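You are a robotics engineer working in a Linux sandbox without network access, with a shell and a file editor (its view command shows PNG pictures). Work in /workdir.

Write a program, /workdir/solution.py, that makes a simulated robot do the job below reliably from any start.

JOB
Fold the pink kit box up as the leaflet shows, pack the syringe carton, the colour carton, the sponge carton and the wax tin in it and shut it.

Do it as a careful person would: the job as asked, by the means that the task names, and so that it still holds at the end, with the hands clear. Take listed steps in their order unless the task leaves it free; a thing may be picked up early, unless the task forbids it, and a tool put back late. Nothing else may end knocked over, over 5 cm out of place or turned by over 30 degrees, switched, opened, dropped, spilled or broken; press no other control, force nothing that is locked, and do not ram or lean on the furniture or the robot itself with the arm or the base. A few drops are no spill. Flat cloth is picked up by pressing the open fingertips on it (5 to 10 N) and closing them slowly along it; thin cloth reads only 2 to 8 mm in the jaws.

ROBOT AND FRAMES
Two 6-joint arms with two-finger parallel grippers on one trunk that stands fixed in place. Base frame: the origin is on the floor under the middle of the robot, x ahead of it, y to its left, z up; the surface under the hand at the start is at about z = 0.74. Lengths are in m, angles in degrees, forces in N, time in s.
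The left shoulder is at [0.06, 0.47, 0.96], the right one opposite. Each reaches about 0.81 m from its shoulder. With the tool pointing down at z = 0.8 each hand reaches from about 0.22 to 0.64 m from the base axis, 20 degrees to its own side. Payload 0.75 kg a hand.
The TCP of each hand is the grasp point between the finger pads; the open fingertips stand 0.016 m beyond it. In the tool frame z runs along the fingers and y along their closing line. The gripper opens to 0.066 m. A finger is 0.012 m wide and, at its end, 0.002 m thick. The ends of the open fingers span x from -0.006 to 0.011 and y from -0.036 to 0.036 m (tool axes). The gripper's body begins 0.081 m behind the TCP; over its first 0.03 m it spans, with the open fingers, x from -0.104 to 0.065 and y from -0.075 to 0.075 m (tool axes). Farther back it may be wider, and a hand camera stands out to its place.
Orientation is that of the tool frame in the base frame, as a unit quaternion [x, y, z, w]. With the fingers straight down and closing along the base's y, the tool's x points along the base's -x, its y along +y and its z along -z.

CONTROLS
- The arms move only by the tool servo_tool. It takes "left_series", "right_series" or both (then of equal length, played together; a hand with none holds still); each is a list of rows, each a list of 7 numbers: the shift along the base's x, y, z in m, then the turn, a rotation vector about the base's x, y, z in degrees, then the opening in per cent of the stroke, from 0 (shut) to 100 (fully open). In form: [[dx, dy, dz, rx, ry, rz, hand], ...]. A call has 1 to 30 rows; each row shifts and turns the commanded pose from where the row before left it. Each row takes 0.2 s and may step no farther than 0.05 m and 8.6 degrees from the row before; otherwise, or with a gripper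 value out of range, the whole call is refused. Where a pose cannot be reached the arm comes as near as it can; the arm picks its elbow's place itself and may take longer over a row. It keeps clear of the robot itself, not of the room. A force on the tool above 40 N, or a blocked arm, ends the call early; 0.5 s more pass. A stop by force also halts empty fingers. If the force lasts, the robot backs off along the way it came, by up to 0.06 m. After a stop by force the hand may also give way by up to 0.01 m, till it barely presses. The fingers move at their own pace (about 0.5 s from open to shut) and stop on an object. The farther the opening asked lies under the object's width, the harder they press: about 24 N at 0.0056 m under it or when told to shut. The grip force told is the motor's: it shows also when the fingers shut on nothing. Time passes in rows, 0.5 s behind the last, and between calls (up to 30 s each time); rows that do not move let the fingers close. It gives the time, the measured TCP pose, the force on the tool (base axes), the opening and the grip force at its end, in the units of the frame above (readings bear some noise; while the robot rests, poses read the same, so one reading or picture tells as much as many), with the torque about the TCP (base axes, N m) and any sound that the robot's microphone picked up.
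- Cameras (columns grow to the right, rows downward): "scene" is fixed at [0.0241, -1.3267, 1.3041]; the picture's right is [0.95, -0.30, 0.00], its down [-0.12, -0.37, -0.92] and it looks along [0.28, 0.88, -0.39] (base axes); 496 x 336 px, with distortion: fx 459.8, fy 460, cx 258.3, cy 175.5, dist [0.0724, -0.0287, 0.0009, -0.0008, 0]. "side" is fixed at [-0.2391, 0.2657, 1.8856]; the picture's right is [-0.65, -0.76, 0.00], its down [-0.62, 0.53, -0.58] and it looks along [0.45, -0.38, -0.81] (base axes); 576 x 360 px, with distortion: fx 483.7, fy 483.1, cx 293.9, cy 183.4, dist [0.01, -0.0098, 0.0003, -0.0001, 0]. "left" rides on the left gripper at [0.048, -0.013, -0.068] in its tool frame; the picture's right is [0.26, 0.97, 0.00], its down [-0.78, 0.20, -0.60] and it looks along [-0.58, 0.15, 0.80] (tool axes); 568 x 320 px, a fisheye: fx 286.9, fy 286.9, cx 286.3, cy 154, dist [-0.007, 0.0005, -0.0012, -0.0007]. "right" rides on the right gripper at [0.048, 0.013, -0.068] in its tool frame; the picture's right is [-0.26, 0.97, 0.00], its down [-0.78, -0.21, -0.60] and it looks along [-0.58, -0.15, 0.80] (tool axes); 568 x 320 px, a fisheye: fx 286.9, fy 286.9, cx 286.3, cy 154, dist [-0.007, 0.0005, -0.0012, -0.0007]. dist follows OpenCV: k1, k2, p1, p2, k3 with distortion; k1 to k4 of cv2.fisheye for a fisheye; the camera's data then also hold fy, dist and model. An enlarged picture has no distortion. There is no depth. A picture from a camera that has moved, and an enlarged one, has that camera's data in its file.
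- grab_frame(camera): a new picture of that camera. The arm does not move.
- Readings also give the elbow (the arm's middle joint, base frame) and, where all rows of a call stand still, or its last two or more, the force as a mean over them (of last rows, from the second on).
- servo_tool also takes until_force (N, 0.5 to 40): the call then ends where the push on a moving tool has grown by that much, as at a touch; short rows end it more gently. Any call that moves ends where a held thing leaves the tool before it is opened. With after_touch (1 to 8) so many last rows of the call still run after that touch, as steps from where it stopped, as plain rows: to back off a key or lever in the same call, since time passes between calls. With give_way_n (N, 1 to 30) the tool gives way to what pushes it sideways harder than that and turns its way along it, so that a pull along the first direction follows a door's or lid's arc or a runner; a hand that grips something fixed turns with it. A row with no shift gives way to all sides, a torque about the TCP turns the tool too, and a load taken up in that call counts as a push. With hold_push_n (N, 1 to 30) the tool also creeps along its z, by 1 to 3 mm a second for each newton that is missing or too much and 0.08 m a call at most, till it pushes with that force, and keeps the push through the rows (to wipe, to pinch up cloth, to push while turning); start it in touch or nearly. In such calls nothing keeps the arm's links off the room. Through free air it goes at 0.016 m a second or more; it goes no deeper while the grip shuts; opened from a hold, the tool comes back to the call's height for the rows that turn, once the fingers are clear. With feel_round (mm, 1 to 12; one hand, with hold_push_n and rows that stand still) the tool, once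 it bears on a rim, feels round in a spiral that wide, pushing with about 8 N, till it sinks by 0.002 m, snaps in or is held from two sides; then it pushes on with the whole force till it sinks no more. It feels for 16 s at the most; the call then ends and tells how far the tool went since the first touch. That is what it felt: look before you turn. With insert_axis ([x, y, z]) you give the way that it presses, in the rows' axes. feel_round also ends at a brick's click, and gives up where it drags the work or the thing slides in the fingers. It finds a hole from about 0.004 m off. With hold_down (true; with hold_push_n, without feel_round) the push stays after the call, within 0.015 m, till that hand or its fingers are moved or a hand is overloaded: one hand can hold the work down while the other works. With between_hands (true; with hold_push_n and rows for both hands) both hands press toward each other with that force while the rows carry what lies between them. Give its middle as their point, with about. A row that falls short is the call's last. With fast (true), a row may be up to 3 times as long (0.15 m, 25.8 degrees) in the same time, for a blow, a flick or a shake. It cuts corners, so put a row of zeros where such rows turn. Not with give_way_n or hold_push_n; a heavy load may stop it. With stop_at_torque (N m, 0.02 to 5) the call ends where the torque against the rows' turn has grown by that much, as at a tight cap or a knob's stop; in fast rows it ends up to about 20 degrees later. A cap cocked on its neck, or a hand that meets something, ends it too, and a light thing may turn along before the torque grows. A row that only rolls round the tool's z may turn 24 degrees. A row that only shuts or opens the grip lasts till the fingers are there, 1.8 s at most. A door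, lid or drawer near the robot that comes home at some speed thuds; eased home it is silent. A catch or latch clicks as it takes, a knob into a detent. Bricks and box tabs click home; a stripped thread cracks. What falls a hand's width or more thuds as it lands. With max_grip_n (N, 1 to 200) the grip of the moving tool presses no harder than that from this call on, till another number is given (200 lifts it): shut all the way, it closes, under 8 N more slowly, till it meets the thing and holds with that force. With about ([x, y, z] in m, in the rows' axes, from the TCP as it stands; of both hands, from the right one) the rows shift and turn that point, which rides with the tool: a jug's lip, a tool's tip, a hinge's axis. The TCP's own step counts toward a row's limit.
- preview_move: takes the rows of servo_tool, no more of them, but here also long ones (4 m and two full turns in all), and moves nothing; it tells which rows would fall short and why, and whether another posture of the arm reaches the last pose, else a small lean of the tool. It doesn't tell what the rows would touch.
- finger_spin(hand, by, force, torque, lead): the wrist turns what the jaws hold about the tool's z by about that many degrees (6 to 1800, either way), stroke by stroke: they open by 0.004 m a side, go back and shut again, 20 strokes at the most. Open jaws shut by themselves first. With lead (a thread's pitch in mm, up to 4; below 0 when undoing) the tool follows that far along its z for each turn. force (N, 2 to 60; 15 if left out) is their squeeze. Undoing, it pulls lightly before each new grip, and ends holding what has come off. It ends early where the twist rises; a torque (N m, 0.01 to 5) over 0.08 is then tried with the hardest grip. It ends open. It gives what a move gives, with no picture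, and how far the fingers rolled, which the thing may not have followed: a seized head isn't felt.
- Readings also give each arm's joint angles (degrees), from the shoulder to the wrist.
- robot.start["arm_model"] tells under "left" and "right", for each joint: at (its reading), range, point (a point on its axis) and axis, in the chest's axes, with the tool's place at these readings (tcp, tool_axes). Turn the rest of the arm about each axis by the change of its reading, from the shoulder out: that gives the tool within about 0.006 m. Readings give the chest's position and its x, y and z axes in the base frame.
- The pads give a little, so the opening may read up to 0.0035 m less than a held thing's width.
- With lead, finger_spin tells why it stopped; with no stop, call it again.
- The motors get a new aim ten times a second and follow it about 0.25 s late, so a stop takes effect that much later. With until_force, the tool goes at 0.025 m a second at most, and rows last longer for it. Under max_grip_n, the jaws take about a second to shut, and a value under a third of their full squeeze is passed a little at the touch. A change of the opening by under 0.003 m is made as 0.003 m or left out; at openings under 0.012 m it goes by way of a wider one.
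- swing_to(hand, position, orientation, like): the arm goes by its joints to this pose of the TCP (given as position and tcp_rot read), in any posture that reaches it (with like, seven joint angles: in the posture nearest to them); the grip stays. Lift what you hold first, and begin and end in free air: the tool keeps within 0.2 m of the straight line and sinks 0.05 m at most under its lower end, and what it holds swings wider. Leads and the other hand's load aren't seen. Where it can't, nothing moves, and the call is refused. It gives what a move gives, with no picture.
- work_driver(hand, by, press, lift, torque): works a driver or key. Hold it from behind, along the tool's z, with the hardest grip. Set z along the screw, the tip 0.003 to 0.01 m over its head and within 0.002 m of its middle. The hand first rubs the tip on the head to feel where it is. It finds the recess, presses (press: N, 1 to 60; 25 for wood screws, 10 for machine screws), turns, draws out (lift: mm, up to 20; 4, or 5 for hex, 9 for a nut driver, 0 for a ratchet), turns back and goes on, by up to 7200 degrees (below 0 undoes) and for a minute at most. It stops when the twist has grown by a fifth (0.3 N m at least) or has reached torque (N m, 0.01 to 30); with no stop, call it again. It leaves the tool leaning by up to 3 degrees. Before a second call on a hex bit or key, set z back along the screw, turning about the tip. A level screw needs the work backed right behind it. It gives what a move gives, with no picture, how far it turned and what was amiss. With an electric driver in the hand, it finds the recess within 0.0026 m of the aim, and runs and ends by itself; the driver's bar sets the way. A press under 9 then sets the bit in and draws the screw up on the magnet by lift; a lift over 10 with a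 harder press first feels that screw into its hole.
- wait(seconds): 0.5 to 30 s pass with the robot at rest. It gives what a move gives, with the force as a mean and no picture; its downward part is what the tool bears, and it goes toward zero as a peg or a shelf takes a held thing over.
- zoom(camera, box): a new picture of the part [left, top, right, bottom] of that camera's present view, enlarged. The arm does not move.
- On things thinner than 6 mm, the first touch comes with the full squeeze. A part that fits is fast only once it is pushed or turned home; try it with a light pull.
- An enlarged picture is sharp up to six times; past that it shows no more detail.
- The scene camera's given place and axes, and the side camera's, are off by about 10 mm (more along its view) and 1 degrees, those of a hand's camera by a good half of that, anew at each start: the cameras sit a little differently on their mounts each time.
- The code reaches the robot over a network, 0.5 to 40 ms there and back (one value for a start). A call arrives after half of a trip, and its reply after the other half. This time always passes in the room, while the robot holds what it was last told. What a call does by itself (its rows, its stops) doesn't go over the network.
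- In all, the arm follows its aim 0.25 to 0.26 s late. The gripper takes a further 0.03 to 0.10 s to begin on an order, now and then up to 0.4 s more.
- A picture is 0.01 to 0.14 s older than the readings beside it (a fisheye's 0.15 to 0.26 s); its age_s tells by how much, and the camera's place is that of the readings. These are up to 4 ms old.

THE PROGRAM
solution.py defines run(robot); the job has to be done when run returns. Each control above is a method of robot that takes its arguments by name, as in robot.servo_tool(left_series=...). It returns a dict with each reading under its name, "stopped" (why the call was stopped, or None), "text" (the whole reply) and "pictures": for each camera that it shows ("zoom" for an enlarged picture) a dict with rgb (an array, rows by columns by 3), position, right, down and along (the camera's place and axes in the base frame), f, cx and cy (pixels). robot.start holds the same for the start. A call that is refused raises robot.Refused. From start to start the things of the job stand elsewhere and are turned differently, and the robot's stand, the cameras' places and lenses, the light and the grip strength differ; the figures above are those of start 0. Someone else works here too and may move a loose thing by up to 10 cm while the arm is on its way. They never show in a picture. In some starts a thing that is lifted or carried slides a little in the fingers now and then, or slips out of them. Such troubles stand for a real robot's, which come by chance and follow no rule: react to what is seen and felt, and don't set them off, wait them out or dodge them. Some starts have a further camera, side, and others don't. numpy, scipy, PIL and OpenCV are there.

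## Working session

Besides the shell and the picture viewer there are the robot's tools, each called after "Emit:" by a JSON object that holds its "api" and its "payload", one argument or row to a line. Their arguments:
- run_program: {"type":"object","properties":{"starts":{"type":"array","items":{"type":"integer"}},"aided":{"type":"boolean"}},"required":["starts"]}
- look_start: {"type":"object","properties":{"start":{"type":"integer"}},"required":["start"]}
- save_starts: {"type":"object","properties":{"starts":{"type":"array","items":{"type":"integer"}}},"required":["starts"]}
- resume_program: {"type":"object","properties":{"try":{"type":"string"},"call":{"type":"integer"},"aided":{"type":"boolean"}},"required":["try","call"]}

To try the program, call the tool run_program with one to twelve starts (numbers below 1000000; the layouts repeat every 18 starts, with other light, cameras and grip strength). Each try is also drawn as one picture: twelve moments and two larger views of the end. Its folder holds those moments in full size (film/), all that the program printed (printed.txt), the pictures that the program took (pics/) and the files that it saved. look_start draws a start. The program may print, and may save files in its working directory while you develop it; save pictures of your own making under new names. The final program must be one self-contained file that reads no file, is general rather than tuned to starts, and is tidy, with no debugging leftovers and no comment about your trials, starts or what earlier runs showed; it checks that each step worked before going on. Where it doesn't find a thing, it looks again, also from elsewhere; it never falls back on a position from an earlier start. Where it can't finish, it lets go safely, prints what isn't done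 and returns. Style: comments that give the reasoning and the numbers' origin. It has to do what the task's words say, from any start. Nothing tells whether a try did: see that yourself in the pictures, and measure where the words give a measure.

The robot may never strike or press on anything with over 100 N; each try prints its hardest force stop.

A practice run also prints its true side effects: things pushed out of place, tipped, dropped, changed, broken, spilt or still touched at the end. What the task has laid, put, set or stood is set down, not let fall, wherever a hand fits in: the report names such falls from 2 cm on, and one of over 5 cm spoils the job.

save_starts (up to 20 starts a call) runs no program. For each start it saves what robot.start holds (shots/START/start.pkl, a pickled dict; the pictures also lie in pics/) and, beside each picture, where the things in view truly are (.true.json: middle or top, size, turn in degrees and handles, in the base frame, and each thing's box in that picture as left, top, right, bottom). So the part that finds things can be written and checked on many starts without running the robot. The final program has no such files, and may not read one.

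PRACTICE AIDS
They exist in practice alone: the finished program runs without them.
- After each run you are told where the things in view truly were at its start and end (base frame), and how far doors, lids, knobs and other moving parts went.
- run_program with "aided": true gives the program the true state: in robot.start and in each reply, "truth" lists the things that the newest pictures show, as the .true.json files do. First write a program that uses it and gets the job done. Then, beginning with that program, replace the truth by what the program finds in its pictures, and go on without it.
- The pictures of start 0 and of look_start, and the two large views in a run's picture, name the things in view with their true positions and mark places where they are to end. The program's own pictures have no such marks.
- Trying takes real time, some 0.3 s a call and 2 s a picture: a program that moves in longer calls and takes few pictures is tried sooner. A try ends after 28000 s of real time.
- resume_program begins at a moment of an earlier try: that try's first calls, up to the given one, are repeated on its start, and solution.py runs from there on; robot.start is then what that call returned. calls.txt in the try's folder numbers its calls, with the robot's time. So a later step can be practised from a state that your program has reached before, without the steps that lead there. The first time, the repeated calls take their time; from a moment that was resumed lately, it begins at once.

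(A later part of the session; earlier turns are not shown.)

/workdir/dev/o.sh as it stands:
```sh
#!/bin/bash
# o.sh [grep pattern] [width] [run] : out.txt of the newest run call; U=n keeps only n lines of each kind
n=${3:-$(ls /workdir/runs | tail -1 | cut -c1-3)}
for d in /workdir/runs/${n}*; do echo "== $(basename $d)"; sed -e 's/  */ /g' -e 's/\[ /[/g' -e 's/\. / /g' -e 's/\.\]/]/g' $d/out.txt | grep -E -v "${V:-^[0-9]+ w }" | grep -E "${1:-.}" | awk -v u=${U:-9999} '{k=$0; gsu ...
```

Emit:
{"api": "run_program", "payload": {
  "starts": [20,21,22,23,27,47,32,33,35],
  "aided": true
}}

```text
start 20: the program ran to its end; ended at 2834 s after 1055 calls; force stops 0; side effects: none; picture: runs/087_start20/film.png
truly, at the start (base frame, m): pink kit box middle [0.343, -0.167, 0.741], turned -150.0 degrees; syringe carton middle [0.519, 0.047, 0.749], turned -4.0 degrees; pink kit box inside top [0.343, -0.168, 0.743], turned -150.0 degrees; colour carton middle [0.516, 0.186, 0.749], turned -10.0 degrees; sponge carton middle [0.302, 0.185, 0.749], turned 41.0 degrees; wax tin middle [0.332, 0.087, 0.749], turned 174.0 degrees; pink kit box front wall middle [0.292, -0.08, 0.741], turned to -0.0 degrees (shut 90.0, open 0.0); pink kit box wall top middle [0.278, -0.057, 0.741], turned to -0.0 degrees (shut 90.0, open 0.0); pink kit box left front ear middle [0.39, -0.02, 0.741], turned to -0.0 degrees (shut 90.0, open 0.0); pink kit box left side middle [0.442, -0.108, 0.741], turned to 0.0 degrees (shut 90.0, open 0.0); pink kit box inner wall middle [0.265, -0.034, 0.741], turned to 0.0 degrees (shut 90.0, open 0.0); pink kit box right side middle [0.243, -0.225, 0.741], turned to 0.0 degrees (shut 90.0, open 0.0); pink kit box back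 wall middle [0.393, -0.253, 0.741], turned to -0.0 degrees (shut 90.0, open 0.0); pink kit box right front ear middle [0.191, -0.137, 0.741], turned to -0.0 degrees (shut 90.0, open 0.0); pink kit box left back ear middle [0.492, -0.195, 0.741], turned to 0.0 degrees (shut 90.0, open 0.0); pink kit box right back ear middle [0.294, -0.311, 0.741], turned to 0.0 degrees (shut 90.0, open 0.0)
truly, at the end (base frame, m): pink kit box middle [0.361, 0.055, 0.741], turned -175.0 degrees; syringe carton middle [0.369, 0.002, 0.752], turned -175.0 degrees; pink kit box inside top [0.361, 0.053, 0.743], turned -175.0 degrees; colour carton middle [0.358, 0.078, 0.752], turned 95.0 degrees; sponge carton middle [0.413, 0.068, 0.752], turned 94.0 degrees; wax tin middle [0.313, 0.063, 0.752], turned 73.0 degrees; pink kit box wall top middle [0.355, 0.128, 0.789], turned to 87.5 degrees (shut 90.0, open 0.0); pink kit box right front ear middle [0.292, 0.123, 0.765], turned to 89.6 degrees (shut 90.0, open 0.0); pink kit box front wall middle [0.354, 0.132, 0.765], turned to 89.4 degrees (shut 90.0, open 0.0); pink kit box lid flap middle [0.356, 0.12, 0.77], turned to 87.2 degrees (shut 90.0, open 0.0); pink kit box inner wall middle [0.355, 0.125, 0.766], turned to 91.7 degrees (shut 90.0, open 0.0); pink kit box left front ear middle [0.417, 0.134, 0.765], turned to 89.6 degrees (shut 90.0, open 0.0); pink kit box lid middle [0.362, 0.048, 0.789], turned to 92.3 degrees (shut 90.0, open 0.0); pink kit box right lid wing middle [0.276, 0.044, 0.771], turned to 93.9 degrees (shut 90.0, open 0.0); pink kit box right side middle [0.27, 0.047, 0.765], turned to 89.1 degrees (shut 90.0, open 0.0); pink kit box left lid wing middle [0.446, 0.059, 0.771], turned to 96.4 degrees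 (shut 90.0, open 0.0)
truly, parts that move: pink kit box front wall turns from 90 (shut) to 0 (open) degrees: -0 at the start, -0.1 to 92.1 on the way, 89.4 at the end; pink kit box wall top turns from 90 (shut) to 0 (open) degrees: -0 at the start, -0.5 to 89.5 on the way, 87.5 at the end; pink kit box left front ear turns from 90 (shut) to 0 (open) degrees: -0 at the start, -10.4 to 149.3 on the way, 89.6 at the end; pink kit box left side turns from 90 (shut) to 0 (open) degrees: 0 at the start, 0 to 139.5 on the way, 89.1 at the end; pink kit box inner wall turns from 90 (shut) to 0 (open) degrees: 0 at the start, 0 to 132.5 on the way, 91.7 at the end; pink kit box right side turns from 90 (shut) to 0 (open) degrees: 0 at the start, 0 to 147.1 on the way, 89.1 at the end; pink kit box back wall turns from 90 (shut) to 0 (open) degrees: -0 at the start, -0.3 to 90.5 on the way, 87.3 at the end; pink kit box right front ear turns from 90 (shut) to 0 (open) degrees: -0 at the start, -26.1 to 148.3 on the way, 89.6 at the end

start 21: the program ran to its end; ended at 2949 s after 1086 calls; force stops 0; side effects: none; picture: runs/087_start21/film.png
truly, at the start (base frame, m): pink kit box middle [0.436, -0.136, 0.741], turned 171.0 degrees; syringe carton middle [0.522, 0.236, 0.749], turned -140.0 degrees; pink kit box inside top [0.436, -0.138, 0.743], turned 171.0 degrees; colour carton middle [0.411, 0.23, 0.749], turned 2.0 degrees; sponge carton middle [0.37, 0.134, 0.749], turned 133.0 degrees; wax tin middle [0.267, 0.235, 0.749], turned 0.0 degrees; pink kit box right front ear middle [0.338, -0.018, 0.741], turned to -0.0 degrees (shut 90.0, open 0.0); pink kit box right side middle [0.323, -0.119, 0.741], turned to 0.0 degrees (shut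 90.0, open 0.0); pink kit box right back ear middle [0.307, -0.217, 0.741], turned to 0.0 degrees (shut 90.0, open 0.0); pink kit box front wall middle [0.452, -0.037, 0.741], turned to -0.0 degrees (shut 90.0, open 0.0); pink kit box wall top middle [0.456, -0.011, 0.741], turned to -0.0 degrees (shut 90.0, open 0.0); pink kit box inner wall middle [0.46, 0.015, 0.741], turned to 0.0 degrees (shut 90.0, open 0.0); pink kit box back wall middle [0.421, -0.236, 0.741], turned to -0.0 degrees (shut 90.0, open 0.0); pink kit box right lid wing middle [0.302, -0.316, 0.741], turned to 0.0 degrees (shut 90.0, open 0.0); pink kit box left front ear middle [0.566, -0.053, 0.741], turned to -0.0 degrees (shut 90.0, open 0.0); pink kit box left side middle [0.55, -0.154, 0.741], turned to 0.0 degrees (shut 90.0, open 0.0)
truly, at the end (base frame, m): pink kit box middle [0.347, 0.031, 0.741], turned -180.0 degrees; syringe carton middle [0.348, -0.021, 0.752], turned -180.0 degrees; pink kit box inside top [0.347, 0.029, 0.743], turned -180.0 degrees; colour carton middle [0.344, 0.049, 0.752], turned -90.0 degrees; sponge carton middle [0.396, 0.041, 0.752], turned 90.0 degrees; wax tin middle [0.295, 0.041, 0.752], turned 44.0 degrees; pink kit box wall top middle [0.347, 0.104, 0.789], turned to 87.4 degrees (shut 90.0, open 0.0); pink kit box right front ear middle [0.285, 0.104, 0.765], turned to 89.6 degrees (shut 90.0, open 0.0); pink kit box front wall middle [0.347, 0.108, 0.765], turned to 89.4 degrees (shut 90.0, open 0.0); pink kit box lid flap middle [0.347, 0.096, 0.772], turned to 87.7 degrees (shut 90.0, open 0.0); pink kit box inner wall middle [0.347, 0.1, 0.766], turned to 91.7 degrees (shut 90.0, open 0.0); pink kit box left front ear middle [0.409, 0.104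, 0.765], turned to 89.6 degrees (shut 90.0, open 0.0); pink kit box lid middle [0.347, 0.023, 0.79], turned to 91.7 degrees (shut 90.0, open 0.0); pink kit box right lid wing middle [0.262, 0.027, 0.772], turned to 94.4 degrees (shut 90.0, open 0.0); pink kit box right side middle [0.256, 0.03, 0.765], turned to 90.6 degrees (shut 90.0, open 0.0); pink kit box left lid wing middle [0.432, 0.027, 0.772], turned to 97.1 degrees (shut 90.0, open 0.0)
truly, parts that move: pink kit box right front ear turns from 90 (shut) to 0 (open) degrees: -0 at the start, -23.9 to 150.6 on the way, 89.6 at the end; pink kit box right side turns from 90 (shut) to 0 (open) degrees: 0 at the start, 0 to 144.6 on the way, 90.6 at the end; pink kit box right back ear turns from 90 (shut) to 0 (open) degrees: 0 at the start, -23.9 to 152.8 on the way, 89.4 at the end; pink kit box front wall turns from 90 (shut) to 0 (open) degrees: -0 at the start, -0.1 to 91.3 on the way, 89.4 at the end; pink kit box wall top turns from 90 (shut) to 0 (open) degrees: -0 at the start, -0.1 to 89.4 on the way, 87.4 at the end; pink kit box inner wall turns from 90 (shut) to 0 (open) degrees: 0 at the start, 0 to 139.1 on the way, 91.7 at the end; pink kit box back wall turns from 90 (shut) to 0 (open) degrees: -0 at the start, -0.8 to 90.6 on the way, 87.2 at the end; pink kit box right lid wing turns from 90 (shut) to 0 (open) degrees: 0 at the start, 0 to 157.9 on the way, 94.4 at the end

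start 22: the program ran to its end; ended at 2932 s after 1093 calls; force stops 1, the hardest at 40 N; side effects: none; picture: runs/087_start22/film.png
truly, at the start (base frame, m): pink kit box middle [0.4, -0.086, 0.741], turned 175.0 degrees; syringe carton middle [0.437, 0.173, 0.749], turned -162.0 degrees; pink kit box inside top [0.4, -0.087, 0.743], turned 175.0 degrees; colour carton middle [0.324, 0.275, 0.749], turned -94.0 degrees; sponge carton middle [0.541, 0.097, 0.749], turned -90.0 degrees; wax tin middle [0.625, 0.196, 0.749], turned 97.0 degrees; pink kit box right side middle [0.285, -0.075, 0.741], turned to 0.0 degrees (shut 90.0, open 0.0); pink kit box right front ear middle [0.295, 0.027, 0.741], turned to -0.0 degrees (shut 90.0, open 0.0); pink kit box right back ear middle [0.277, -0.175, 0.741], turned to 0.0 degrees (shut 90.0, open 0.0); pink kit box front wall middle [0.409, 0.014, 0.741], turned to -0.0 degrees (shut 90.0, open 0.0); pink kit box wall top middle [0.412, 0.041, 0.741], turned to -0.0 degrees (shut 90.0, open 0.0); pink kit box inner wall middle [0.414, 0.067, 0.741], turned to 0.0 degrees (shut 90.0, open 0.0); pink kit box back wall middle [0.391, -0.185, 0.741], turned to -0.0 degrees (shut 90.0, open 0.0); pink kit box right lid wing middle [0.278, -0.274, 0.741], turned to 0.0 degrees (shut 90.0, open 0.0); pink kit box left side middle [0.515, -0.096, 0.741], turned to 0.0 degrees (shut 90.0, open 0.0); pink kit box left front ear middle [0.524, 0.006, 0.741], turned to -0.0 degrees (shut 90.0, open 0.0)
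truly, at the end (base frame, m): pink kit box middle [0.366, 0.051, 0.741], turned -175.0 degrees; syringe carton middle [0.374, 0.0, 0.752], turned -176.0 degrees; pink kit box inside top [0.367, 0.049, 0.743], turned -175.0 degrees; colour carton middle [0.361, 0.075, 0.752], turned 95.0 degrees; sponge carton middle [0.416, 0.067, 0.752], turned 93.0 degrees; wax tin middle [0.316, 0.057, 0.752], turned 118.0 degrees; pink kit box wall top middle [0.361, 0.124, 0.789], turned to 87.1 degrees (shut 90.0, open 0.0); pink kit box right front ear middle [0.299, 0.119, 0.765], turned to 89.6 degrees (shut 90.0, open 0.0); pink kit box front wall middle [0.36, 0.128, 0.765], turned to 89.4 degrees (shut 90.0, open 0.0); pink kit box lid flap middle [0.361, 0.116, 0.772], turned to 87.9 degrees (shut 90.0, open 0.0); pink kit box inner wall middle [0.361, 0.121, 0.766], turned to 92.0 degrees (shut 90.0, open 0.0); pink kit box left front ear middle [0.422, 0.129, 0.765], turned to 89.6 degrees (shut 90.0, open 0.0); pink kit box lid middle [0.367, 0.044, 0.79], turned to 91.5 degrees (shut 90.0, open 0.0); pink kit box right lid wing middle [0.281, 0.04, 0.772], turned to 94.2 degrees (shut 90.0, open 0.0); pink kit box right side middle [0.275, 0.044, 0.765], turned to 90.4 degrees (shut 90.0, open 0.0); pink kit box left lid wing middle [0.452, 0.054, 0.772], turned to 95.3 degrees (shut 90.0, open 0.0)
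truly, parts that move: pink kit box right side turns from 90 (shut) to 0 (open) degrees: 0 at the start, 0 to 146.6 on the way, 90.4 at the end; pink kit box right front ear turns from 90 (shut) to 0 (open) degrees: -0 at the start, -24.8 to 150.8 on the way, 89.6 at the end; pink kit box right back ear turns from 90 (shut) to 0 (open) degrees: 0 at the start, -25.2 to 154.2 on the way, 89.4 at the end; pink kit box front wall turns from 90 (shut) to 0 (open) degrees: -0 at the start, -0.1 to 91.3 on the way, 89.4 at the end; pink kit box wall top turns from 90 (shut) to 0 (open) degrees: -0 at the start, -0 to 89.4 on the way, 87.1 at the end; pink kit box inner wall turns from 90 (shut) to 0 (open) degrees: 0 at the start, 0 to 139.7 on the way, 92 at the end; pink kit box back wall turns from 90 (shut) to 0 (open) degrees: -0 at the start, -0.9 to 90.6 on the way, 87.2 at the end; pink kit box right lid wing turns from 90 (shut) to 0 (open) degrees: 0 at the start, 0 to 157.9 on the way, 94.2 at the end

start 23: the program ran to its end; ended at 3124 s after 1139 calls; force stops 0; side effects: none; picture: runs/087_start23/film.png
truly, at the start (base frame, m): pink kit box middle [0.352, -0.11, 0.741], turned 172.0 degrees; syringe carton middle [0.505, 0.079, 0.749], turned -15.0 degrees; pink kit box inside top [0.351, -0.112, 0.743], turned 172.0 degrees; colour carton middle [0.57, 0.313, 0.749], turned 44.0 degrees; sponge carton middle [0.475, 0.195, 0.749], turned 152.0 degrees; wax tin middle [0.378, 0.189, 0.749], turned 168.0 degrees; pink kit box right side middle [0.238, -0.093, 0.741], turned to 0.0 degrees (shut 90.0, open 0.0); pink kit box right front ear middle [0.253, 0.008, 0.741], turned to -0.0 degrees (shut 90.0, open 0.0); pink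 kit box front wall middle [0.366, -0.011, 0.741], turned to -0.0 degrees (shut 90.0, open 0.0); pink kit box inner wall middle [0.374, 0.042, 0.741], turned to 0.0 degrees (shut 90.0, open 0.0); pink kit box wall top middle [0.37, 0.015, 0.741], turned to -0.0 degrees (shut 90.0, open 0.0); pink kit box right back ear middle [0.223, -0.192, 0.741], turned to 0.0 degrees (shut 90.0, open 0.0); pink kit box back wall middle [0.337, -0.21, 0.741], turned to -0.0 degrees (shut 90.0, open 0.0); pink kit box left side middle [0.465, -0.127, 0.741], turned to 0.0 degrees (shut 90.0, open 0.0); pink kit box left front ear middle [0.48, -0.026, 0.741], turned to -0.0 degrees (shut 90.0, open 0.0); pink kit box right lid wing middle [0.219, -0.291, 0.741], turned to 0.0 degrees (shut 90.0, open 0.0)
truly, at the end (base frame, m): pink kit box middle [0.367, 0.045, 0.741], turned -176.0 degrees; syringe carton middle [0.375, -0.007, 0.752], turned -177.0 degrees; pink kit box inside top [0.367, 0.043, 0.743], turned -176.0 degrees; colour carton middle [0.365, 0.057, 0.752], turned 93.0 degrees; sponge carton middle [0.416, 0.06, 0.752], turned -86.0 degrees; wax tin middle [0.315, 0.055, 0.752], turned -39.0 degrees; pink kit box wall top middle [0.362, 0.119, 0.789], turned to 88.0 degrees (shut 90.0, open 0.0); pink kit box right front ear middle [0.3, 0.114, 0.765], turned to 89.6 degrees (shut 90.0, open 0.0); pink kit box front wall middle [0.362, 0.122, 0.765], turned to 89.4 degrees (shut 90.0, open 0.0); pink kit box inner wall middle [0.363, 0.115, 0.766], turned to 91.1 degrees (shut 90.0, open 0.0); pink kit box lid flap middle [0.363, 0.11, 0.77], turned to 87.1 degrees (shut 90.0, open 0.0); pink kit box left front ear middle [0.424, 0.123, 0.765], turned to 89.6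 degrees (shut 90.0, open 0.0); pink kit box lid middle [0.368, 0.038, 0.789], turned to 92.5 degrees (shut 90.0, open 0.0); pink kit box right lid wing middle [0.283, 0.035, 0.771], turned to 95.8 degrees (shut 90.0, open 0.0); pink kit box right side middle [0.276, 0.039, 0.765], turned to 90.8 degrees (shut 90.0, open 0.0); pink kit box left lid wing middle [0.452, 0.047, 0.771], turned to 96.3 degrees (shut 90.0, open 0.0)
truly, parts that move: pink kit box right side turns from 90 (shut) to 0 (open) degrees: 0 at the start, 0 to 146.5 on the way, 90.8 at the end; pink kit box right front ear turns from 90 (shut) to 0 (open) degrees: -0 at the start, -27.9 to 149.4 on the way, 89.6 at the end; pink kit box front wall turns from 90 (shut) to 0 (open) degrees: -0 at the start, -0.1 to 91 on the way, 89.4 at the end; pink kit box inner wall turns from 90 (shut) to 0 (open) degrees: 0 at the start, -0.1 to 140 on the way, 91.1 at the end; pink kit box wall top turns from 90 (shut) to 0 (open) degrees: -0 at the start, -0 to 90.2 on the way, 88 at the end; pink kit box right back ear turns from 90 (shut) to 0 (open) degrees: 0 at the start, -27.9 to 152.7 on the way, 89.4 at the end; pink kit box back wall turns from 90 (shut) to 0 (open) degrees: -0 at the start, -0.9 to 90.5 on the way, 87.3 at the end; pink kit box left side turns from 90 (shut) to 0 (open) degrees: 0 at the start, 0 to 147.5 on the way, 90.8 at the end

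start 27: the program ran to its end; ended at 3254 s after 1192 calls; force stops 0; side effects: none; picture: runs/087_start27/film.png
truly, at the start (base frame, m): pink kit box middle [0.314, -0.111, 0.741], turned 168.0 degrees; syringe carton middle [0.362, 0.146, 0.749], turned -12.0 degrees; pink kit box inside top [0.314, -0.113, 0.743], turned 168.0 degrees; colour carton middle [0.592, 0.144, 0.749], turned -142.0 degrees; sponge carton middle [0.23, 0.223, 0.749], turned -83.0 degrees; wax tin middle [0.404, 0.253, 0.749], turned -72.0 degrees; pink kit box front wall middle [0.336, -0.013, 0.741], turned to -0.0 degrees (shut 90.0, open 0.0); pink kit box wall top middle [0.342, 0.013, 0.741], turned to -0.0 degrees (shut 90.0, open 0.0); pink kit box inner wall middle [0.347, 0.039, 0.741], turned to 0.0 degrees (shut 90.0, open 0.0); pink kit box left front ear middle [0.449, -0.036, 0.741], turned to -0.0 degrees (shut 90.0, open 0.0); pink kit box left side middle [0.427, -0.136, 0.741], turned to 0.0 degrees (shut 90.0, open 0.0); pink kit box right front ear middle [0.224, 0.013, 0.741], turned to -0.0 degrees (shut 90.0, open 0.0); pink kit box right side middle [0.202, -0.087, 0.741], turned to 0.0 degrees (shut 90.0, open 0.0); pink kit box back wall middle [0.293, -0.209, 0.741], turned to -0.0 degrees (shut 90.0, open 0.0); pink kit box left back ear middle [0.405, -0.233, 0.741], turned to 0.0 degrees (shut 90.0, open 0.0); pink kit box right back ear middle [0.181, -0.184, 0.741], turned to 0.0 degrees (shut 90.0, open 0.0)
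truly, at the end (base frame, m): pink kit box middle [0.408, 0.051, 0.741], turned -179.0 degrees; syringe carton middle [0.406, 0.001, 0.752], turned -180.0 degrees; pink kit box inside top [0.408, 0.05, 0.743], turned -179.0 degrees; colour carton middle [0.409, 0.067, 0.752], turned 91.0 degrees; sponge carton middle [0.458, 0.06, 0.752], turned 90.0 degrees; wax tin middle [0.358, 0.063, 0.752], turned 135.0 degrees; pink kit box wall top middle [0.407, 0.125, 0.789], turned to 87.1 degrees (shut 90.0, open 0.0); pink kit box right front ear middle [0.345, 0.124, 0.765], turned to 89.6 degrees (shut 90.0, open 0.0); pink kit box front wall middle [0.407, 0.128, 0.765], turned to 89.4 degrees (shut 90.0, open 0.0); pink kit box lid flap middle [0.407, 0.117, 0.772], turned to 87.7 degrees (shut 90.0, open 0.0); pink kit box inner wall middle [0.407, 0.121, 0.766], turned to 92.1 degrees (shut 90.0, open 0.0); pink kit box left front ear middle [0.469, 0.125, 0.765], turned to 89.6 degrees (shut 90.0, open 0.0); pink kit box right lid wing middle [0.323, 0.046, 0.772], turned to 96.2 degrees (shut 90.0, open 0.0); pink kit box right side middle [0.317, 0.05, 0.765], turned to 90.5 degrees (shut 90.0, open 0.0); pink kit box lid middle [0.408, 0.044, 0.79], turned to 91.7 degrees (shut 90.0, open 0.0); pink kit box left lid wing middle [0.493, 0.048, 0.772], turned to 97.0 degrees (shut 90.0, open 0.0)
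truly, parts that move: pink kit box front wall turns from 90 (shut) to 0 (open) degrees: -0 at the start, -0.1 to 90.8 on the way, 89.4 at the end; pink kit box wall top turns from 90 (shut) to 0 (open) degrees: -0 at the start, -0 to 89.2 on the way, 87.1 at the end; pink kit box inner wall turns from 90 (shut) to 0 (open) degrees: 0 at the start, -0.1 to 138.1 on the way, 92.1 at the end; pink kit box left front ear turns from 90 (shut) to 0 (open) degrees: -0 at the start, -23.7 to 148.3 on the way, 89.6 at the end; pink kit box left side turns from 90 (shut) to 0 (open) degrees: 0 at the start, 0 to 146.3 on the way, 90.5 at the end; pink kit box right front ear turns from 90 (shut) to 0 (open) degrees: -0 at the start, -21.5 to 146.1 on the way, 89.6 at the end; pink kit box right side turns from 90 (shut) to 0 (open) degrees: 0 at the start, 0 to 145.5 on the way, 90.5 at the end; pink kit box back wall turns from 90 (shut) to 0 (open) degrees: -0 at the start, -0.8 to 90.6 on the way, 87.3 at the end

start 47: the program ran to its end; ended at 3040 s after 1129 calls; force stops 0; side effects: none; picture: runs/087_start47/film.png
truly, at the start (base frame, m): pink kit box middle [0.423, -0.326, 0.741], turned -170.0 degrees; syringe carton middle [0.595, -0.037, 0.749], turned 103.0 degrees; pink kit box inside top [0.423, -0.328, 0.743], turned -170.0 degrees; colour carton middle [0.301, 0.006, 0.749], turned 42.0 degrees; sponge carton middle [0.461, 0.106, 0.749], turned -52.0 degrees; wax tin middle [0.418, -0.091, 0.749], turned -168.0 degrees; pink kit box front wall middle [0.405, -0.227, 0.741], turned to -0.0 degrees (shut 90.0, open 0.0); pink kit box back wall middle [0.44, -0.425, 0.741], turned to -0.0 degrees (shut 90.0, open 0.0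); pink kit box right side middle [0.309, -0.346, 0.741], turned to 0.0 degrees (shut 90.0, open 0.0); pink kit box left side middle [0.536, -0.306, 0.741], turned to 0.0 degrees (shut 90.0, open 0.0); pink kit box wall top middle [0.401, -0.201, 0.741], turned to -0.0 degrees (shut 90.0, open 0.0); pink kit box right back ear middle [0.327, -0.444, 0.741], turned to 0.0 degrees (shut 90.0, open 0.0); pink kit box right front ear middle [0.292, -0.245, 0.741], turned to -0.0 degrees (shut 90.0, open 0.0); pink kit box left back ear middle [0.553, -0.404, 0.741], turned to 0.0 degrees (shut 90.0, open 0.0); pink kit box inner wall middle [0.396, -0.175, 0.741], turned to 0.0 degrees (shut 90.0, open 0.0); pink kit box left front ear middle [0.518, -0.205, 0.741], turned to -0.0 degrees (shut 90.0, open 0.0)
truly, at the end (base frame, m): pink kit box middle [0.397, 0.06, 0.741], turned -171.0 degrees; pink kit box inside top [0.397, 0.058, 0.743], turned -171.0 degrees; colour carton middle [0.393, 0.078, 0.752], turned -82.0 degrees; sponge carton middle [0.445, 0.077, 0.752], turned -81.0 degrees; wax tin middle [0.347, 0.062, 0.752], turned -159.0 degrees; pink kit box wall top middle [0.386, 0.133, 0.789], turned to 87.9 degrees (shut 90.0, open 0.0); pink kit box right front ear middle [0.324, 0.123, 0.765], turned to 89.6 degrees (shut 90.0, open 0.0); pink kit box front wall middle [0.386, 0.136, 0.765], turned to 89.4 degrees (shut 90.0, open 0.0); pink kit box inner wall middle [0.387, 0.129, 0.766], turned to 91.3 degrees (shut 90.0, open 0.0); pink kit box lid flap middle [0.387, 0.125, 0.769], turned to 86.6 degrees (shut 90.0, open 0.0); pink kit box left front ear middle [0.448, 0.142, 0.765], turned to 89.6 degrees (shut 90.0, open 0.0); pink kit box lid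 middle [0.398, 0.053, 0.788], turned to 93.0 degrees (shut 90.0, open 0.0); pink kit box right lid wing middle [0.313, 0.043, 0.77], turned to 93.5 degrees (shut 90.0, open 0.0); pink kit box right side middle [0.306, 0.046, 0.765], turned to 89.3 degrees (shut 90.0, open 0.0); pink kit box left lid wing middle [0.483, 0.069, 0.77], turned to 93.1 degrees (shut 90.0, open 0.0); pink kit box left side middle [0.488, 0.074, 0.765], turned to 89.2 degrees (shut 90.0, open 0.0)
truly, parts that move: pink kit box front wall turns from 90 (shut) to 0 (open) degrees: -0 at the start, -0.1 to 91.5 on the way, 89.4 at the end; pink kit box back wall turns from 90 (shut) to 0 (open) degrees: -0 at the start, -0.9 to 90.6 on the way, 87.3 at the end; pink kit box right side turns from 90 (shut) to 0 (open) degrees: 0 at the start, 0 to 146.3 on the way, 89.3 at the end; pink kit box left side turns from 90 (shut) to 0 (open) degrees: 0 at the start, 0 to 144.7 on the way, 89.2 at the end; pink kit box wall top turns from 90 (shut) to 0 (open) degrees: -0 at the start, -0 to 90.1 on the way, 87.9 at the end; pink kit box right back ear turns from 90 (shut) to 0 (open) degrees: 0 at the start, -24.2 to 153.3 on the way, 89.4 at the end; pink kit box right front ear turns from 90 (shut) to 0 (open) degrees: -0 at the start, -23.8 to 149.2 on the way, 89.6 at the end; pink kit box left back ear turns from 90 (shut) to 0 (open) degrees: 0 at the start, -24 to 155.4 on the way, 89.4 at the end

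start 32: the program ran to its end; ended at 2647 s after 965 calls; force stops 0; side effects: none; picture: runs/087_start32/film.png
truly, at the start (base frame, m): pink kit box middle [0.384, -0.12, 0.741], turned -173.0 degrees; syringe carton middle [0.552, 0.119, 0.749], turned 110.0 degrees; pink kit box inside top [0.384, -0.122, 0.743], turned -173.0 degrees; colour carton middle [0.406, 0.301, 0.749], turned -33.0 degrees; sponge carton middle [0.345, 0.138, 0.749], turned -32.0 degrees; wax tin middle [0.239, 0.263, 0.749], turned 119.0 degrees; pink kit box right front ear middle [0.257, -0.032, 0.741], turned to -0.0 degrees (shut 90.0, open 0.0); pink kit box right side middle [0.269, -0.134, 0.741], turned to 0.0 degrees (shut 90.0, open 0.0); pink kit box front wall middle [0.372, -0.02, 0.741], turned to -0.0 degrees (shut 90.0, open 0.0); pink kit box wall top middle [0.368, 0.006, 0.741], turned to -0.0 degrees (shut 90.0, open 0.0); pink kit box inner wall middle [0.365, 0.032, 0.741], turned to 0.0 degrees (shut 90.0, open 0.0); pink kit box right back ear middle [0.282, -0.233, 0.741], turned to 0.0 degrees (shut 90.0, open 0.0); pink kit box back wall middle [0.396, -0.22, 0.741], turned to -0.0 degrees (shut 90.0, open 0.0); pink kit box left front ear middle [0.485, -0.004, 0.741], turned to -0.0 degrees (shut 90.0, open 0.0); pink kit box left side middle [0.498, -0.106, 0.741], turned to 0.0 degrees (shut 90.0, open 0.0); pink kit box left back ear middle [0.51, -0.205, 0.741], turned to 0.0 degrees (shut 90.0, open 0.0)
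truly, at the end (base frame, m): pink kit box middle [0.354, 0.035, 0.741], turned 180.0 degrees; syringe carton middle [0.35, -0.017, 0.752], turned 0.0 degrees; pink kit box inside top [0.354, 0.033, 0.743], turned 180.0 degrees; colour carton middle [0.353, 0.052, 0.752], turned -90.0 degrees; sponge carton middle [0.406, 0.043, 0.752], turned -91.0 degrees; wax tin middle [0.3, 0.047, 0.752], turned -46.0 degrees; pink kit box wall top middle [0.354, 0.109, 0.789], turned to 87.8 degrees (shut 90.0, open 0.0); pink kit box right front ear middle [0.292, 0.109, 0.765], turned to 89.6 degrees (shut 90.0, open 0.0); pink kit box front wall middle [0.354, 0.112, 0.765], turned to 89.4 degrees (shut 90.0, open 0.0); pink kit box lid flap middle [0.354, 0.1, 0.771], turned to 87.5 degrees (shut 90.0, open 0.0); pink kit box inner wall middle [0.354, 0.105, 0.766], turned to 91.3 degrees (shut 90.0, open 0.0); pink kit box left front ear middle [0.416, 0.108, 0.765], turned to 89.6 degrees (shut 90.0, open 0.0); pink kit box lid middle [0.354, 0.028, 0.789], turned to 91.9 degrees (shut 90.0, open 0.0); pink kit box right lid wing middle [0.268, 0.031, 0.772], turned to 94.2 degrees (shut 90.0, open 0.0); pink kit box right side middle [0.263, 0.035, 0.765], turned to 90.6 degrees (shut 90.0, open 0.0); pink kit box left lid wing middle [0.44, 0.031, 0.772], turned to 93.8 degrees (shut 90.0, open 0.0)
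truly, parts that move: pink kit box right front ear turns from 90 (shut) to 0 (open) degrees: -0 at the start, -27.8 to 153.9 on the way, 89.6 at the end; pink kit box right side turns from 90 (shut) to 0 (open) degrees: 0 at the start, 0 to 147.9 on the way, 90.6 at the end; pink kit box front wall turns from 90 (shut) to 0 (open) degrees: -0 at the start, -0.1 to 91.1 on the way, 89.4 at the end; pink kit box wall top turns from 90 (shut) to 0 (open) degrees: -0 at the start, -0 to 89.7 on the way, 87.8 at the end; pink kit box inner wall turns from 90 (shut) to 0 (open) degrees: 0 at the start, 0 to 138.8 on the way, 91.3 at the end; pink kit box right back ear turns from 90 (shut) to 0 (open) degrees: 0 at the start, -27.8 to 153.5 on the way, 89.4 at the end; pink kit box back wall turns from 90 (shut) to 0 (open) degrees: -0 at the start, -0.9 to 90.6 on the way, 87.3 at the end; pink kit box left front ear turns from 90 (shut) to 0 (open) degrees: -0 at the start, -27.4 to 147.7 on the way, 89.6 at the end

start 33: the program ran to its end; ended at 2862 s after 1091 calls; force stops 0; side effects: none; picture: runs/087_start33/film.png
truly, at the start (base frame, m): pink kit box middle [0.462, -0.205, 0.741], turned 165.0 degrees; syringe carton middle [0.554, 0.132, 0.749], turned 100.0 degrees; pink kit box inside top [0.462, -0.206, 0.743], turned 165.0 degrees; colour carton middle [0.346, 0.058, 0.749], turned 123.0 degrees; sponge carton middle [0.225, 0.106, 0.749], turned -139.0 degrees; wax tin middle [0.33, 0.158, 0.749], turned -89.0 degrees; pink kit box right side middle [0.351, -0.175, 0.741], turned to 0.0 degrees (shut 90.0, open 0.0); pink kit box right back ear middle [0.325, -0.271, 0.741], turned to 0.0 degrees (shut 90.0, open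 0.0); pink kit box right front ear middle [0.377, -0.076, 0.741], turned to -0.0 degrees (shut 90.0, open 0.0); pink kit box back wall middle [0.436, -0.302, 0.741], turned to -0.0 degrees (shut 90.0, open 0.0); pink kit box front wall middle [0.488, -0.108, 0.741], turned to -0.0 degrees (shut 90.0, open 0.0); pink kit box wall top middle [0.495, -0.082, 0.741], turned to -0.0 degrees (shut 90.0, open 0.0); pink kit box right lid wing middle [0.309, -0.369, 0.741], turned to 0.0 degrees (shut 90.0, open 0.0); pink kit box inner wall middle [0.502, -0.056, 0.741], turned to 0.0 degrees (shut 90.0, open 0.0); pink kit box lid middle [0.411, -0.393, 0.741], turned to 0.0 degrees (shut 90.0, open 0.0); pink kit box left side middle [0.573, -0.235, 0.741], turned to 0.0 degrees (shut 90.0, open 0.0)
truly, at the end (base frame, m): pink kit box middle [0.354, 0.042, 0.741], turned -179.0 degrees; syringe carton middle [0.356, -0.01, 0.752], turned 0.0 degrees; pink kit box inside top [0.354, 0.041, 0.743], turned -179.0 degrees; colour carton middle [0.356, 0.059, 0.752], turned 91.0 degrees; sponge carton middle [0.406, 0.051, 0.752], turned -91.0 degrees; wax tin middle [0.302, 0.052, 0.752], turned 168.0 degrees; pink kit box wall top middle [0.353, 0.116, 0.789], turned to 88.4 degrees (shut 90.0, open 0.0); pink kit box right front ear middle [0.291, 0.115, 0.765], turned to 89.6 degrees (shut 90.0, open 0.0); pink kit box front wall middle [0.353, 0.119, 0.765], turned to 89.4 degrees (shut 90.0, open 0.0); pink kit box lid flap middle [0.354, 0.108, 0.771], turned to 87.4 degrees (shut 90.0, open 0.0); pink kit box inner wall middle [0.354, 0.112, 0.766], turned to 90.8 degrees (shut 90.0, open 0.0); pink kit box left front ear middle [0.416, 0.116, 0.765], turned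 to 89.6 degrees (shut 90.0, open 0.0); pink kit box lid middle [0.354, 0.035, 0.789], turned to 92.0 degrees (shut 90.0, open 0.0); pink kit box right lid wing middle [0.268, 0.038, 0.771], turned to 92.6 degrees (shut 90.0, open 0.0); pink kit box right side middle [0.263, 0.041, 0.765], turned to 90.5 degrees (shut 90.0, open 0.0); pink kit box left lid wing middle [0.44, 0.039, 0.771], turned to 93.8 degrees (shut 90.0, open 0.0)
truly, parts that move: pink kit box right side turns from 90 (shut) to 0 (open) degrees: 0 at the start, 0 to 147.5 on the way, 90.5 at the end; pink kit box right back ear turns from 90 (shut) to 0 (open) degrees: 0 at the start, -27.7 to 156.4 on the way, 89.4 at the end; pink kit box right front ear turns from 90 (shut) to 0 (open) degrees: -0 at the start, -27.3 to 156 on the way, 89.6 at the end; pink kit box back wall turns from 90 (shut) to 0 (open) degrees: -0 at the start, -0.9 to 90.5 on the way, 87.3 at the end; pink kit box front wall turns from 90 (shut) to 0 (open) degrees: -0 at the start, -0.1 to 91.2 on the way, 89.4 at the end; pink kit box wall top turns from 90 (shut) to 0 (open) degrees: -0 at the start, -0 to 90.3 on the way, 88.4 at the end; pink kit box right lid wing turns from 90 (shut) to 0 (open) degrees: 0 at the start, 0 to 155.4 on the way, 92.6 at the end; pink kit box inner wall turns from 90 (shut) to 0 (open) degrees: 0 at the start, 0 to 137.7 on the way, 90.8 at the end

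start 35: the program ran to its end; ended at 3194 s after 1185 calls; force stops 0; side effects: none; picture: runs/087_start35/film.png
truly, at the start (base frame, m): pink kit box middle [0.359, -0.292, 0.741], turned 159.0 degrees; syringe carton middle [0.407, -0.06, 0.749], turned -14.0 degrees; pink kit box inside top [0.359, -0.294, 0.743], turned 159.0 degrees; colour carton middle [0.477, 0.068, 0.749], turned -64.0 degrees; sponge carton middle [0.277, -0.072, 0.749], turned 48.0 degrees; wax tin middle [0.347, 0.085, 0.749], turned -64.0 degrees; pink kit box back wall middle [0.323, -0.386, 0.741], turned to -0.0 degrees (shut 90.0, open 0.0); pink kit box left back ear middle [0.431, -0.426, 0.741], turned to 0.0 degrees (shut 90.0, open 0.0); pink kit box left lid wing middle [0.387, -0.515, 0.741], turned to 0.0 degrees (shut 90.0, open 0.0); pink kit box lid middle [0.29, -0.475, 0.741], turned to -0.0 degrees (shut 90.0, open 0.0); pink kit box left side middle [0.467, -0.333, 0.741], turned to 0.0 degrees (shut 90.0, open 0.0); pink kit box right back ear middle [0.216, -0.345, 0.741], turned to 0.0 degrees (shut 90.0, open 0.0); pink kit box right lid wing middle [0.191, -0.44, 0.741], turned to 0.0 degrees (shut 90.0, open 0.0); pink kit box lid flap middle [0.257, -0.559, 0.741], turned to 0.0 degrees (shut 90.0, open 0.0); pink kit box right side middle [0.251, -0.251, 0.741], turned to 0.0 degrees (shut 90.0, open 0.0); pink kit box front wall middle [0.395, -0.199, 0.741], turned to -0.0 degrees (shut 90.0, open 0.0)
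truly, at the end (base frame, m): pink kit box middle [0.366, 0.052, 0.741], turned -171.0 degrees; syringe carton middle [0.377, 0.002, 0.752], turned 9.0 degrees; pink kit box inside top [0.366, 0.05, 0.743], turned -171.0 degrees; colour carton middle [0.363, 0.073, 0.752], turned -81.0 degrees; sponge carton middle [0.416, 0.073, 0.752], turned 99.0 degrees; wax tin middle [0.313, 0.055, 0.752], turned -133.0 degrees; pink kit box wall top middle [0.354, 0.125, 0.789], turned to 88.5 degrees (shut 90.0, open 0.0); pink kit box front wall middle [0.354, 0.128, 0.765], turned to 89.4 degrees (shut 90.0, open 0.0); pink kit box right front ear middle [0.293, 0.115, 0.765], turned to 89.6 degrees (shut 90.0, open 0.0); pink kit box lid flap middle [0.356, 0.116, 0.77], turned to 87.2 degrees (shut 90.0, open 0.0); pink kit box inner wall middle [0.355, 0.121, 0.766], turned to 90.6 degrees (shut 90.0, open 0.0); pink kit box left front ear middle [0.416, 0.134, 0.765], turned to 89.6 degrees (shut 90.0, open 0.0); pink kit box lid middle [0.367, 0.045, 0.789], turned to 92.3 degrees (shut 90.0, open 0.0); pink kit box right lid wing middle [0.281, 0.035, 0.771], turned to 93.6 degrees (shut 90.0, open 0.0); pink kit box right side middle [0.275, 0.038, 0.765], turned to 90.4 degrees (shut 90.0, open 0.0); pink kit box left lid wing middle [0.452, 0.061, 0.771], turned to 91.7 degrees (shut 90.0, open 0.0)
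truly, parts that move: pink kit box back wall turns from 90 (shut) to 0 (open) degrees: -0 at the start, -0.8 to 90.6 on the way, 87.3 at the end; pink kit box left back ear turns from 90 (shut) to 0 (open) degrees: 0 at the start, -24.9 to 156.1 on the way, 89.4 at the end; pink kit box left lid wing turns from 90 (shut) to 0 (open) degrees: 0 at the start, 0 to 154.2 on the way, 91.7 at the end; pink kit box lid turns from 90 (shut) to 0 (open) degrees: -0 at the start, -1 to 92.3 on the way, 92.3 at the end; pink kit box left side turns from 90 (shut) to 0 (open) degrees: 0 at the start, 0 to 146.6 on the way, 90.5 at the end; pink kit box right back ear turns from 90 (shut) to 0 (open) degrees: 0 at the start, -27.1 to 153.6 on the way, 89.4 at the end; pink kit box right lid wing turns from 90 (shut) to 0 (open) degrees: 0 at the start, 0 to 157.1 on the way, 93.6 at the end; pink kit box lid flap turns from 90 (shut) to 0 (open) degrees: 0 at the start, 0 to 114.5 on the way, 87.2 at the end
```

```bash
cd /workdir/dev; U=2 ./o.sh 'TROUBLE|EXC|FINAL|END|LOST|False' 200
```

```text
== 087_start20
1054 END t=2830 cpu=83
1055 FINAL fw=89 wt=88 iw=92 bw=87 lid=92 flap=87 fs=89 ffe=90 fbe=90 fw=97 ns=89 nfe=90 nbe=89 nw=94
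== 087_start21
102 pick spo l False at [376 131 133] err [5.8 -3.3 -0.2] lean 0 w 55.4 G 0.0
1085 END t=2946 cpu=73
1086 FINAL fw=89 wt=87 iw=92 bw=87 lid=92 flap=88 fs=91 ffe=90 fbe=92 fw=98 ns=91 nfe=90 nbe=89 nw=94
== 087_start22
1092 END t=2929 cpu=74
1093 FINAL fw=89 wt=87 iw=92 bw=87 lid=92 flap=88 fs=91 ffe=90 fbe=91 fw=96 ns=90 nfe=90 nbe=89 nw=94
== 087_start23
980 pick col l False at [566 312 44] err [-3.9 -1.5 0.4] lean 0 w 58.3 G 0.1
1138 END t=3120 cpu=82
1139 FINAL fw=89 wt=88 iw=91 bw=87 lid=92 flap=87 fs=91 ffe=90 fbe=90 fw=96 ns=91 nfe=90 nbe=89 nw=96
== 087_start27
1191 END t=3250 cpu=95
1192 FINAL fw=89 wt=87 iw=92 bw=87 lid=92 flap=88 fs=90 ffe=90 fbe=92 fw=97 ns=90 nfe=90 nbe=89 nw=96
== 087_start32
964 END t=2643 cpu=62
965 FINAL fw=89 wt=88 iw=91 bw=87 lid=92 flap=88 fs=91 ffe=90 fbe=91 fw=94 ns=91 nfe=90 nbe=89 nw=94
== 087_start33
1090 END t=2858 cpu=81
1091 FINAL fw=89 wt=88 iw=91 bw=87 lid=92 flap=87 fs=90 ffe=90 fbe=90 fw=94 ns=90 nfe=90 nbe=89 nw=93
== 087_start35
51 haul LOST
1184 END t=3191 cpu=92
1185 FINAL fw=89 wt=88 iw=91 bw=87 lid=92 flap=87 fs=90 ffe=90 fbe=93 fw=92 ns=90 nfe=90 nbe=89 nw=94
== 087_start47
1128 END t=3037 cpu=78
1129 FINAL fw=89 wt=88 iw=91 bw=87 lid=93 flap=87 fs=89 ffe=90 fbe=92 fw=94 ns=89 nfe=90 nbe=89 nw=94
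```

```bash
cd /workdir; grep -n -i "force" runs/087_start22/out.txt | head -3 | cut -c1-220; n=$(grep -n -i "force" runs/087_start22/out.txt | head -1 | cut -d: -f1); sed -n "$((n-6)),$((n+5))p" runs/087_start22/out.txt | cut -c1-200; echo; sed -n 1,16p runs/087_start35/out.txt | cut -c1-160; for r in runs/087_*; do grep -h '!' $r/out.txt | cut -d'!' -f2 | sed 's/row [0-9]*/row N/; s/[0-9.]\+/N/g' | cut -c1-90; done | sort | uniq -c | sort -rn | head
```

```text
108:343   ! wait stopped (right hand): the force on the tool passed its limit at 40 N (the readings are from after the stop); t
335   w r tip [-113   -1   12] miss [ 2  1 -1] F [0 0 1] w 66.1 G 0 draw_arc
338   w r tip [-74  -3   3] miss [0 3 0] F [-3 -1 21] w 65.5 G 0 press
339   w r tip [-74  -3   3] miss [0 3 0] F [-1  2 18] w 65.8 G 0 press
340   w r tip [-74  -3   4] miss [ 0  3 -1] F [ 0 -2 18] w 56.3 G 7 push_edge
341   w r tip [-78  -3   4] miss [3 3 0] F [-2 -3 11] w 50.4 G 0 push_edge
342   w r tip [-81  -3   5] miss [4 3 0] F [-5 -4  7] w 44.5 G 0 push_edge
343   ! wait stopped (right hand): the force on the tool passed its limit at 40 N (the readings are from after the stop); t
347 draw_arc ns 18 to 71
349    see r ok 348/0.93 [417 -68  -2] err [-4.2 -2.   0.2] ns=30(29)
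351    see r ok 128/0.85 [418 -67  -2] err [-3.4 -1.2  0.1]
352   w r tip [-109    0   11] miss [ 2  0 -1] F [0 0 0] w 66.1 G 0 draw_arc
355   w r tip [-72  -2   3] miss [2 2 0] F [-2 -2 24] w 65.2 G 0 press

0 STEP 0 survey t=0 cpu=1
39 survey box [ 352 -295  -21] err [-5.  -5.6 -0.1] leaflet [ 605 -320   91] n=11
39 STEP 1 clear_the_table t=80 cpu=8
39 best_place [380 -30   4] room 17
46 pick wax l True at [344  81  30] err [-3.2 -4.2  0. ] lean 0 w 47.1 G 6.4
48   ! servo_tool stopped in row 4 (left hand): the held thing left the tool; the commanded pose is now the measured one
51 haul LOST
51 bring [272 204   0]
59 pick wax l True at [352  71 121] err [-2.9 -4.3  0. ] lean 0 w 47.1 G 4.7
68 bring [272 204  60]
80 pick col l True at [474  62 115] err [-3.  -5.9 -0.8] lean 0 w 41.2 G 8.5
94 bring [536 180 -30]
104 pick spo l True at [271 -76  48] err [-6.  -4.  -0.1] lean 15 w 39.1 G 8.1
116 bring [356 252   0]
128 pick syr l True at [402 -65 165] err [-4.5 -5.2 -0.8] lean 30 w 29.5 G 5.5
143 bring [608 252 180]
     14  servo_tool stopped in row N (left hand): the held thing left the tool; the commanded pose
      6  wait  heard:click, click
      3  servo_tool  heard:click, click
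      1  wait stopped (right hand): the force on the tool passed its limit at N N (the readings ar
      1  servo_tool stopped in row N (right hand): the held thing left the tool; the commanded pos
```

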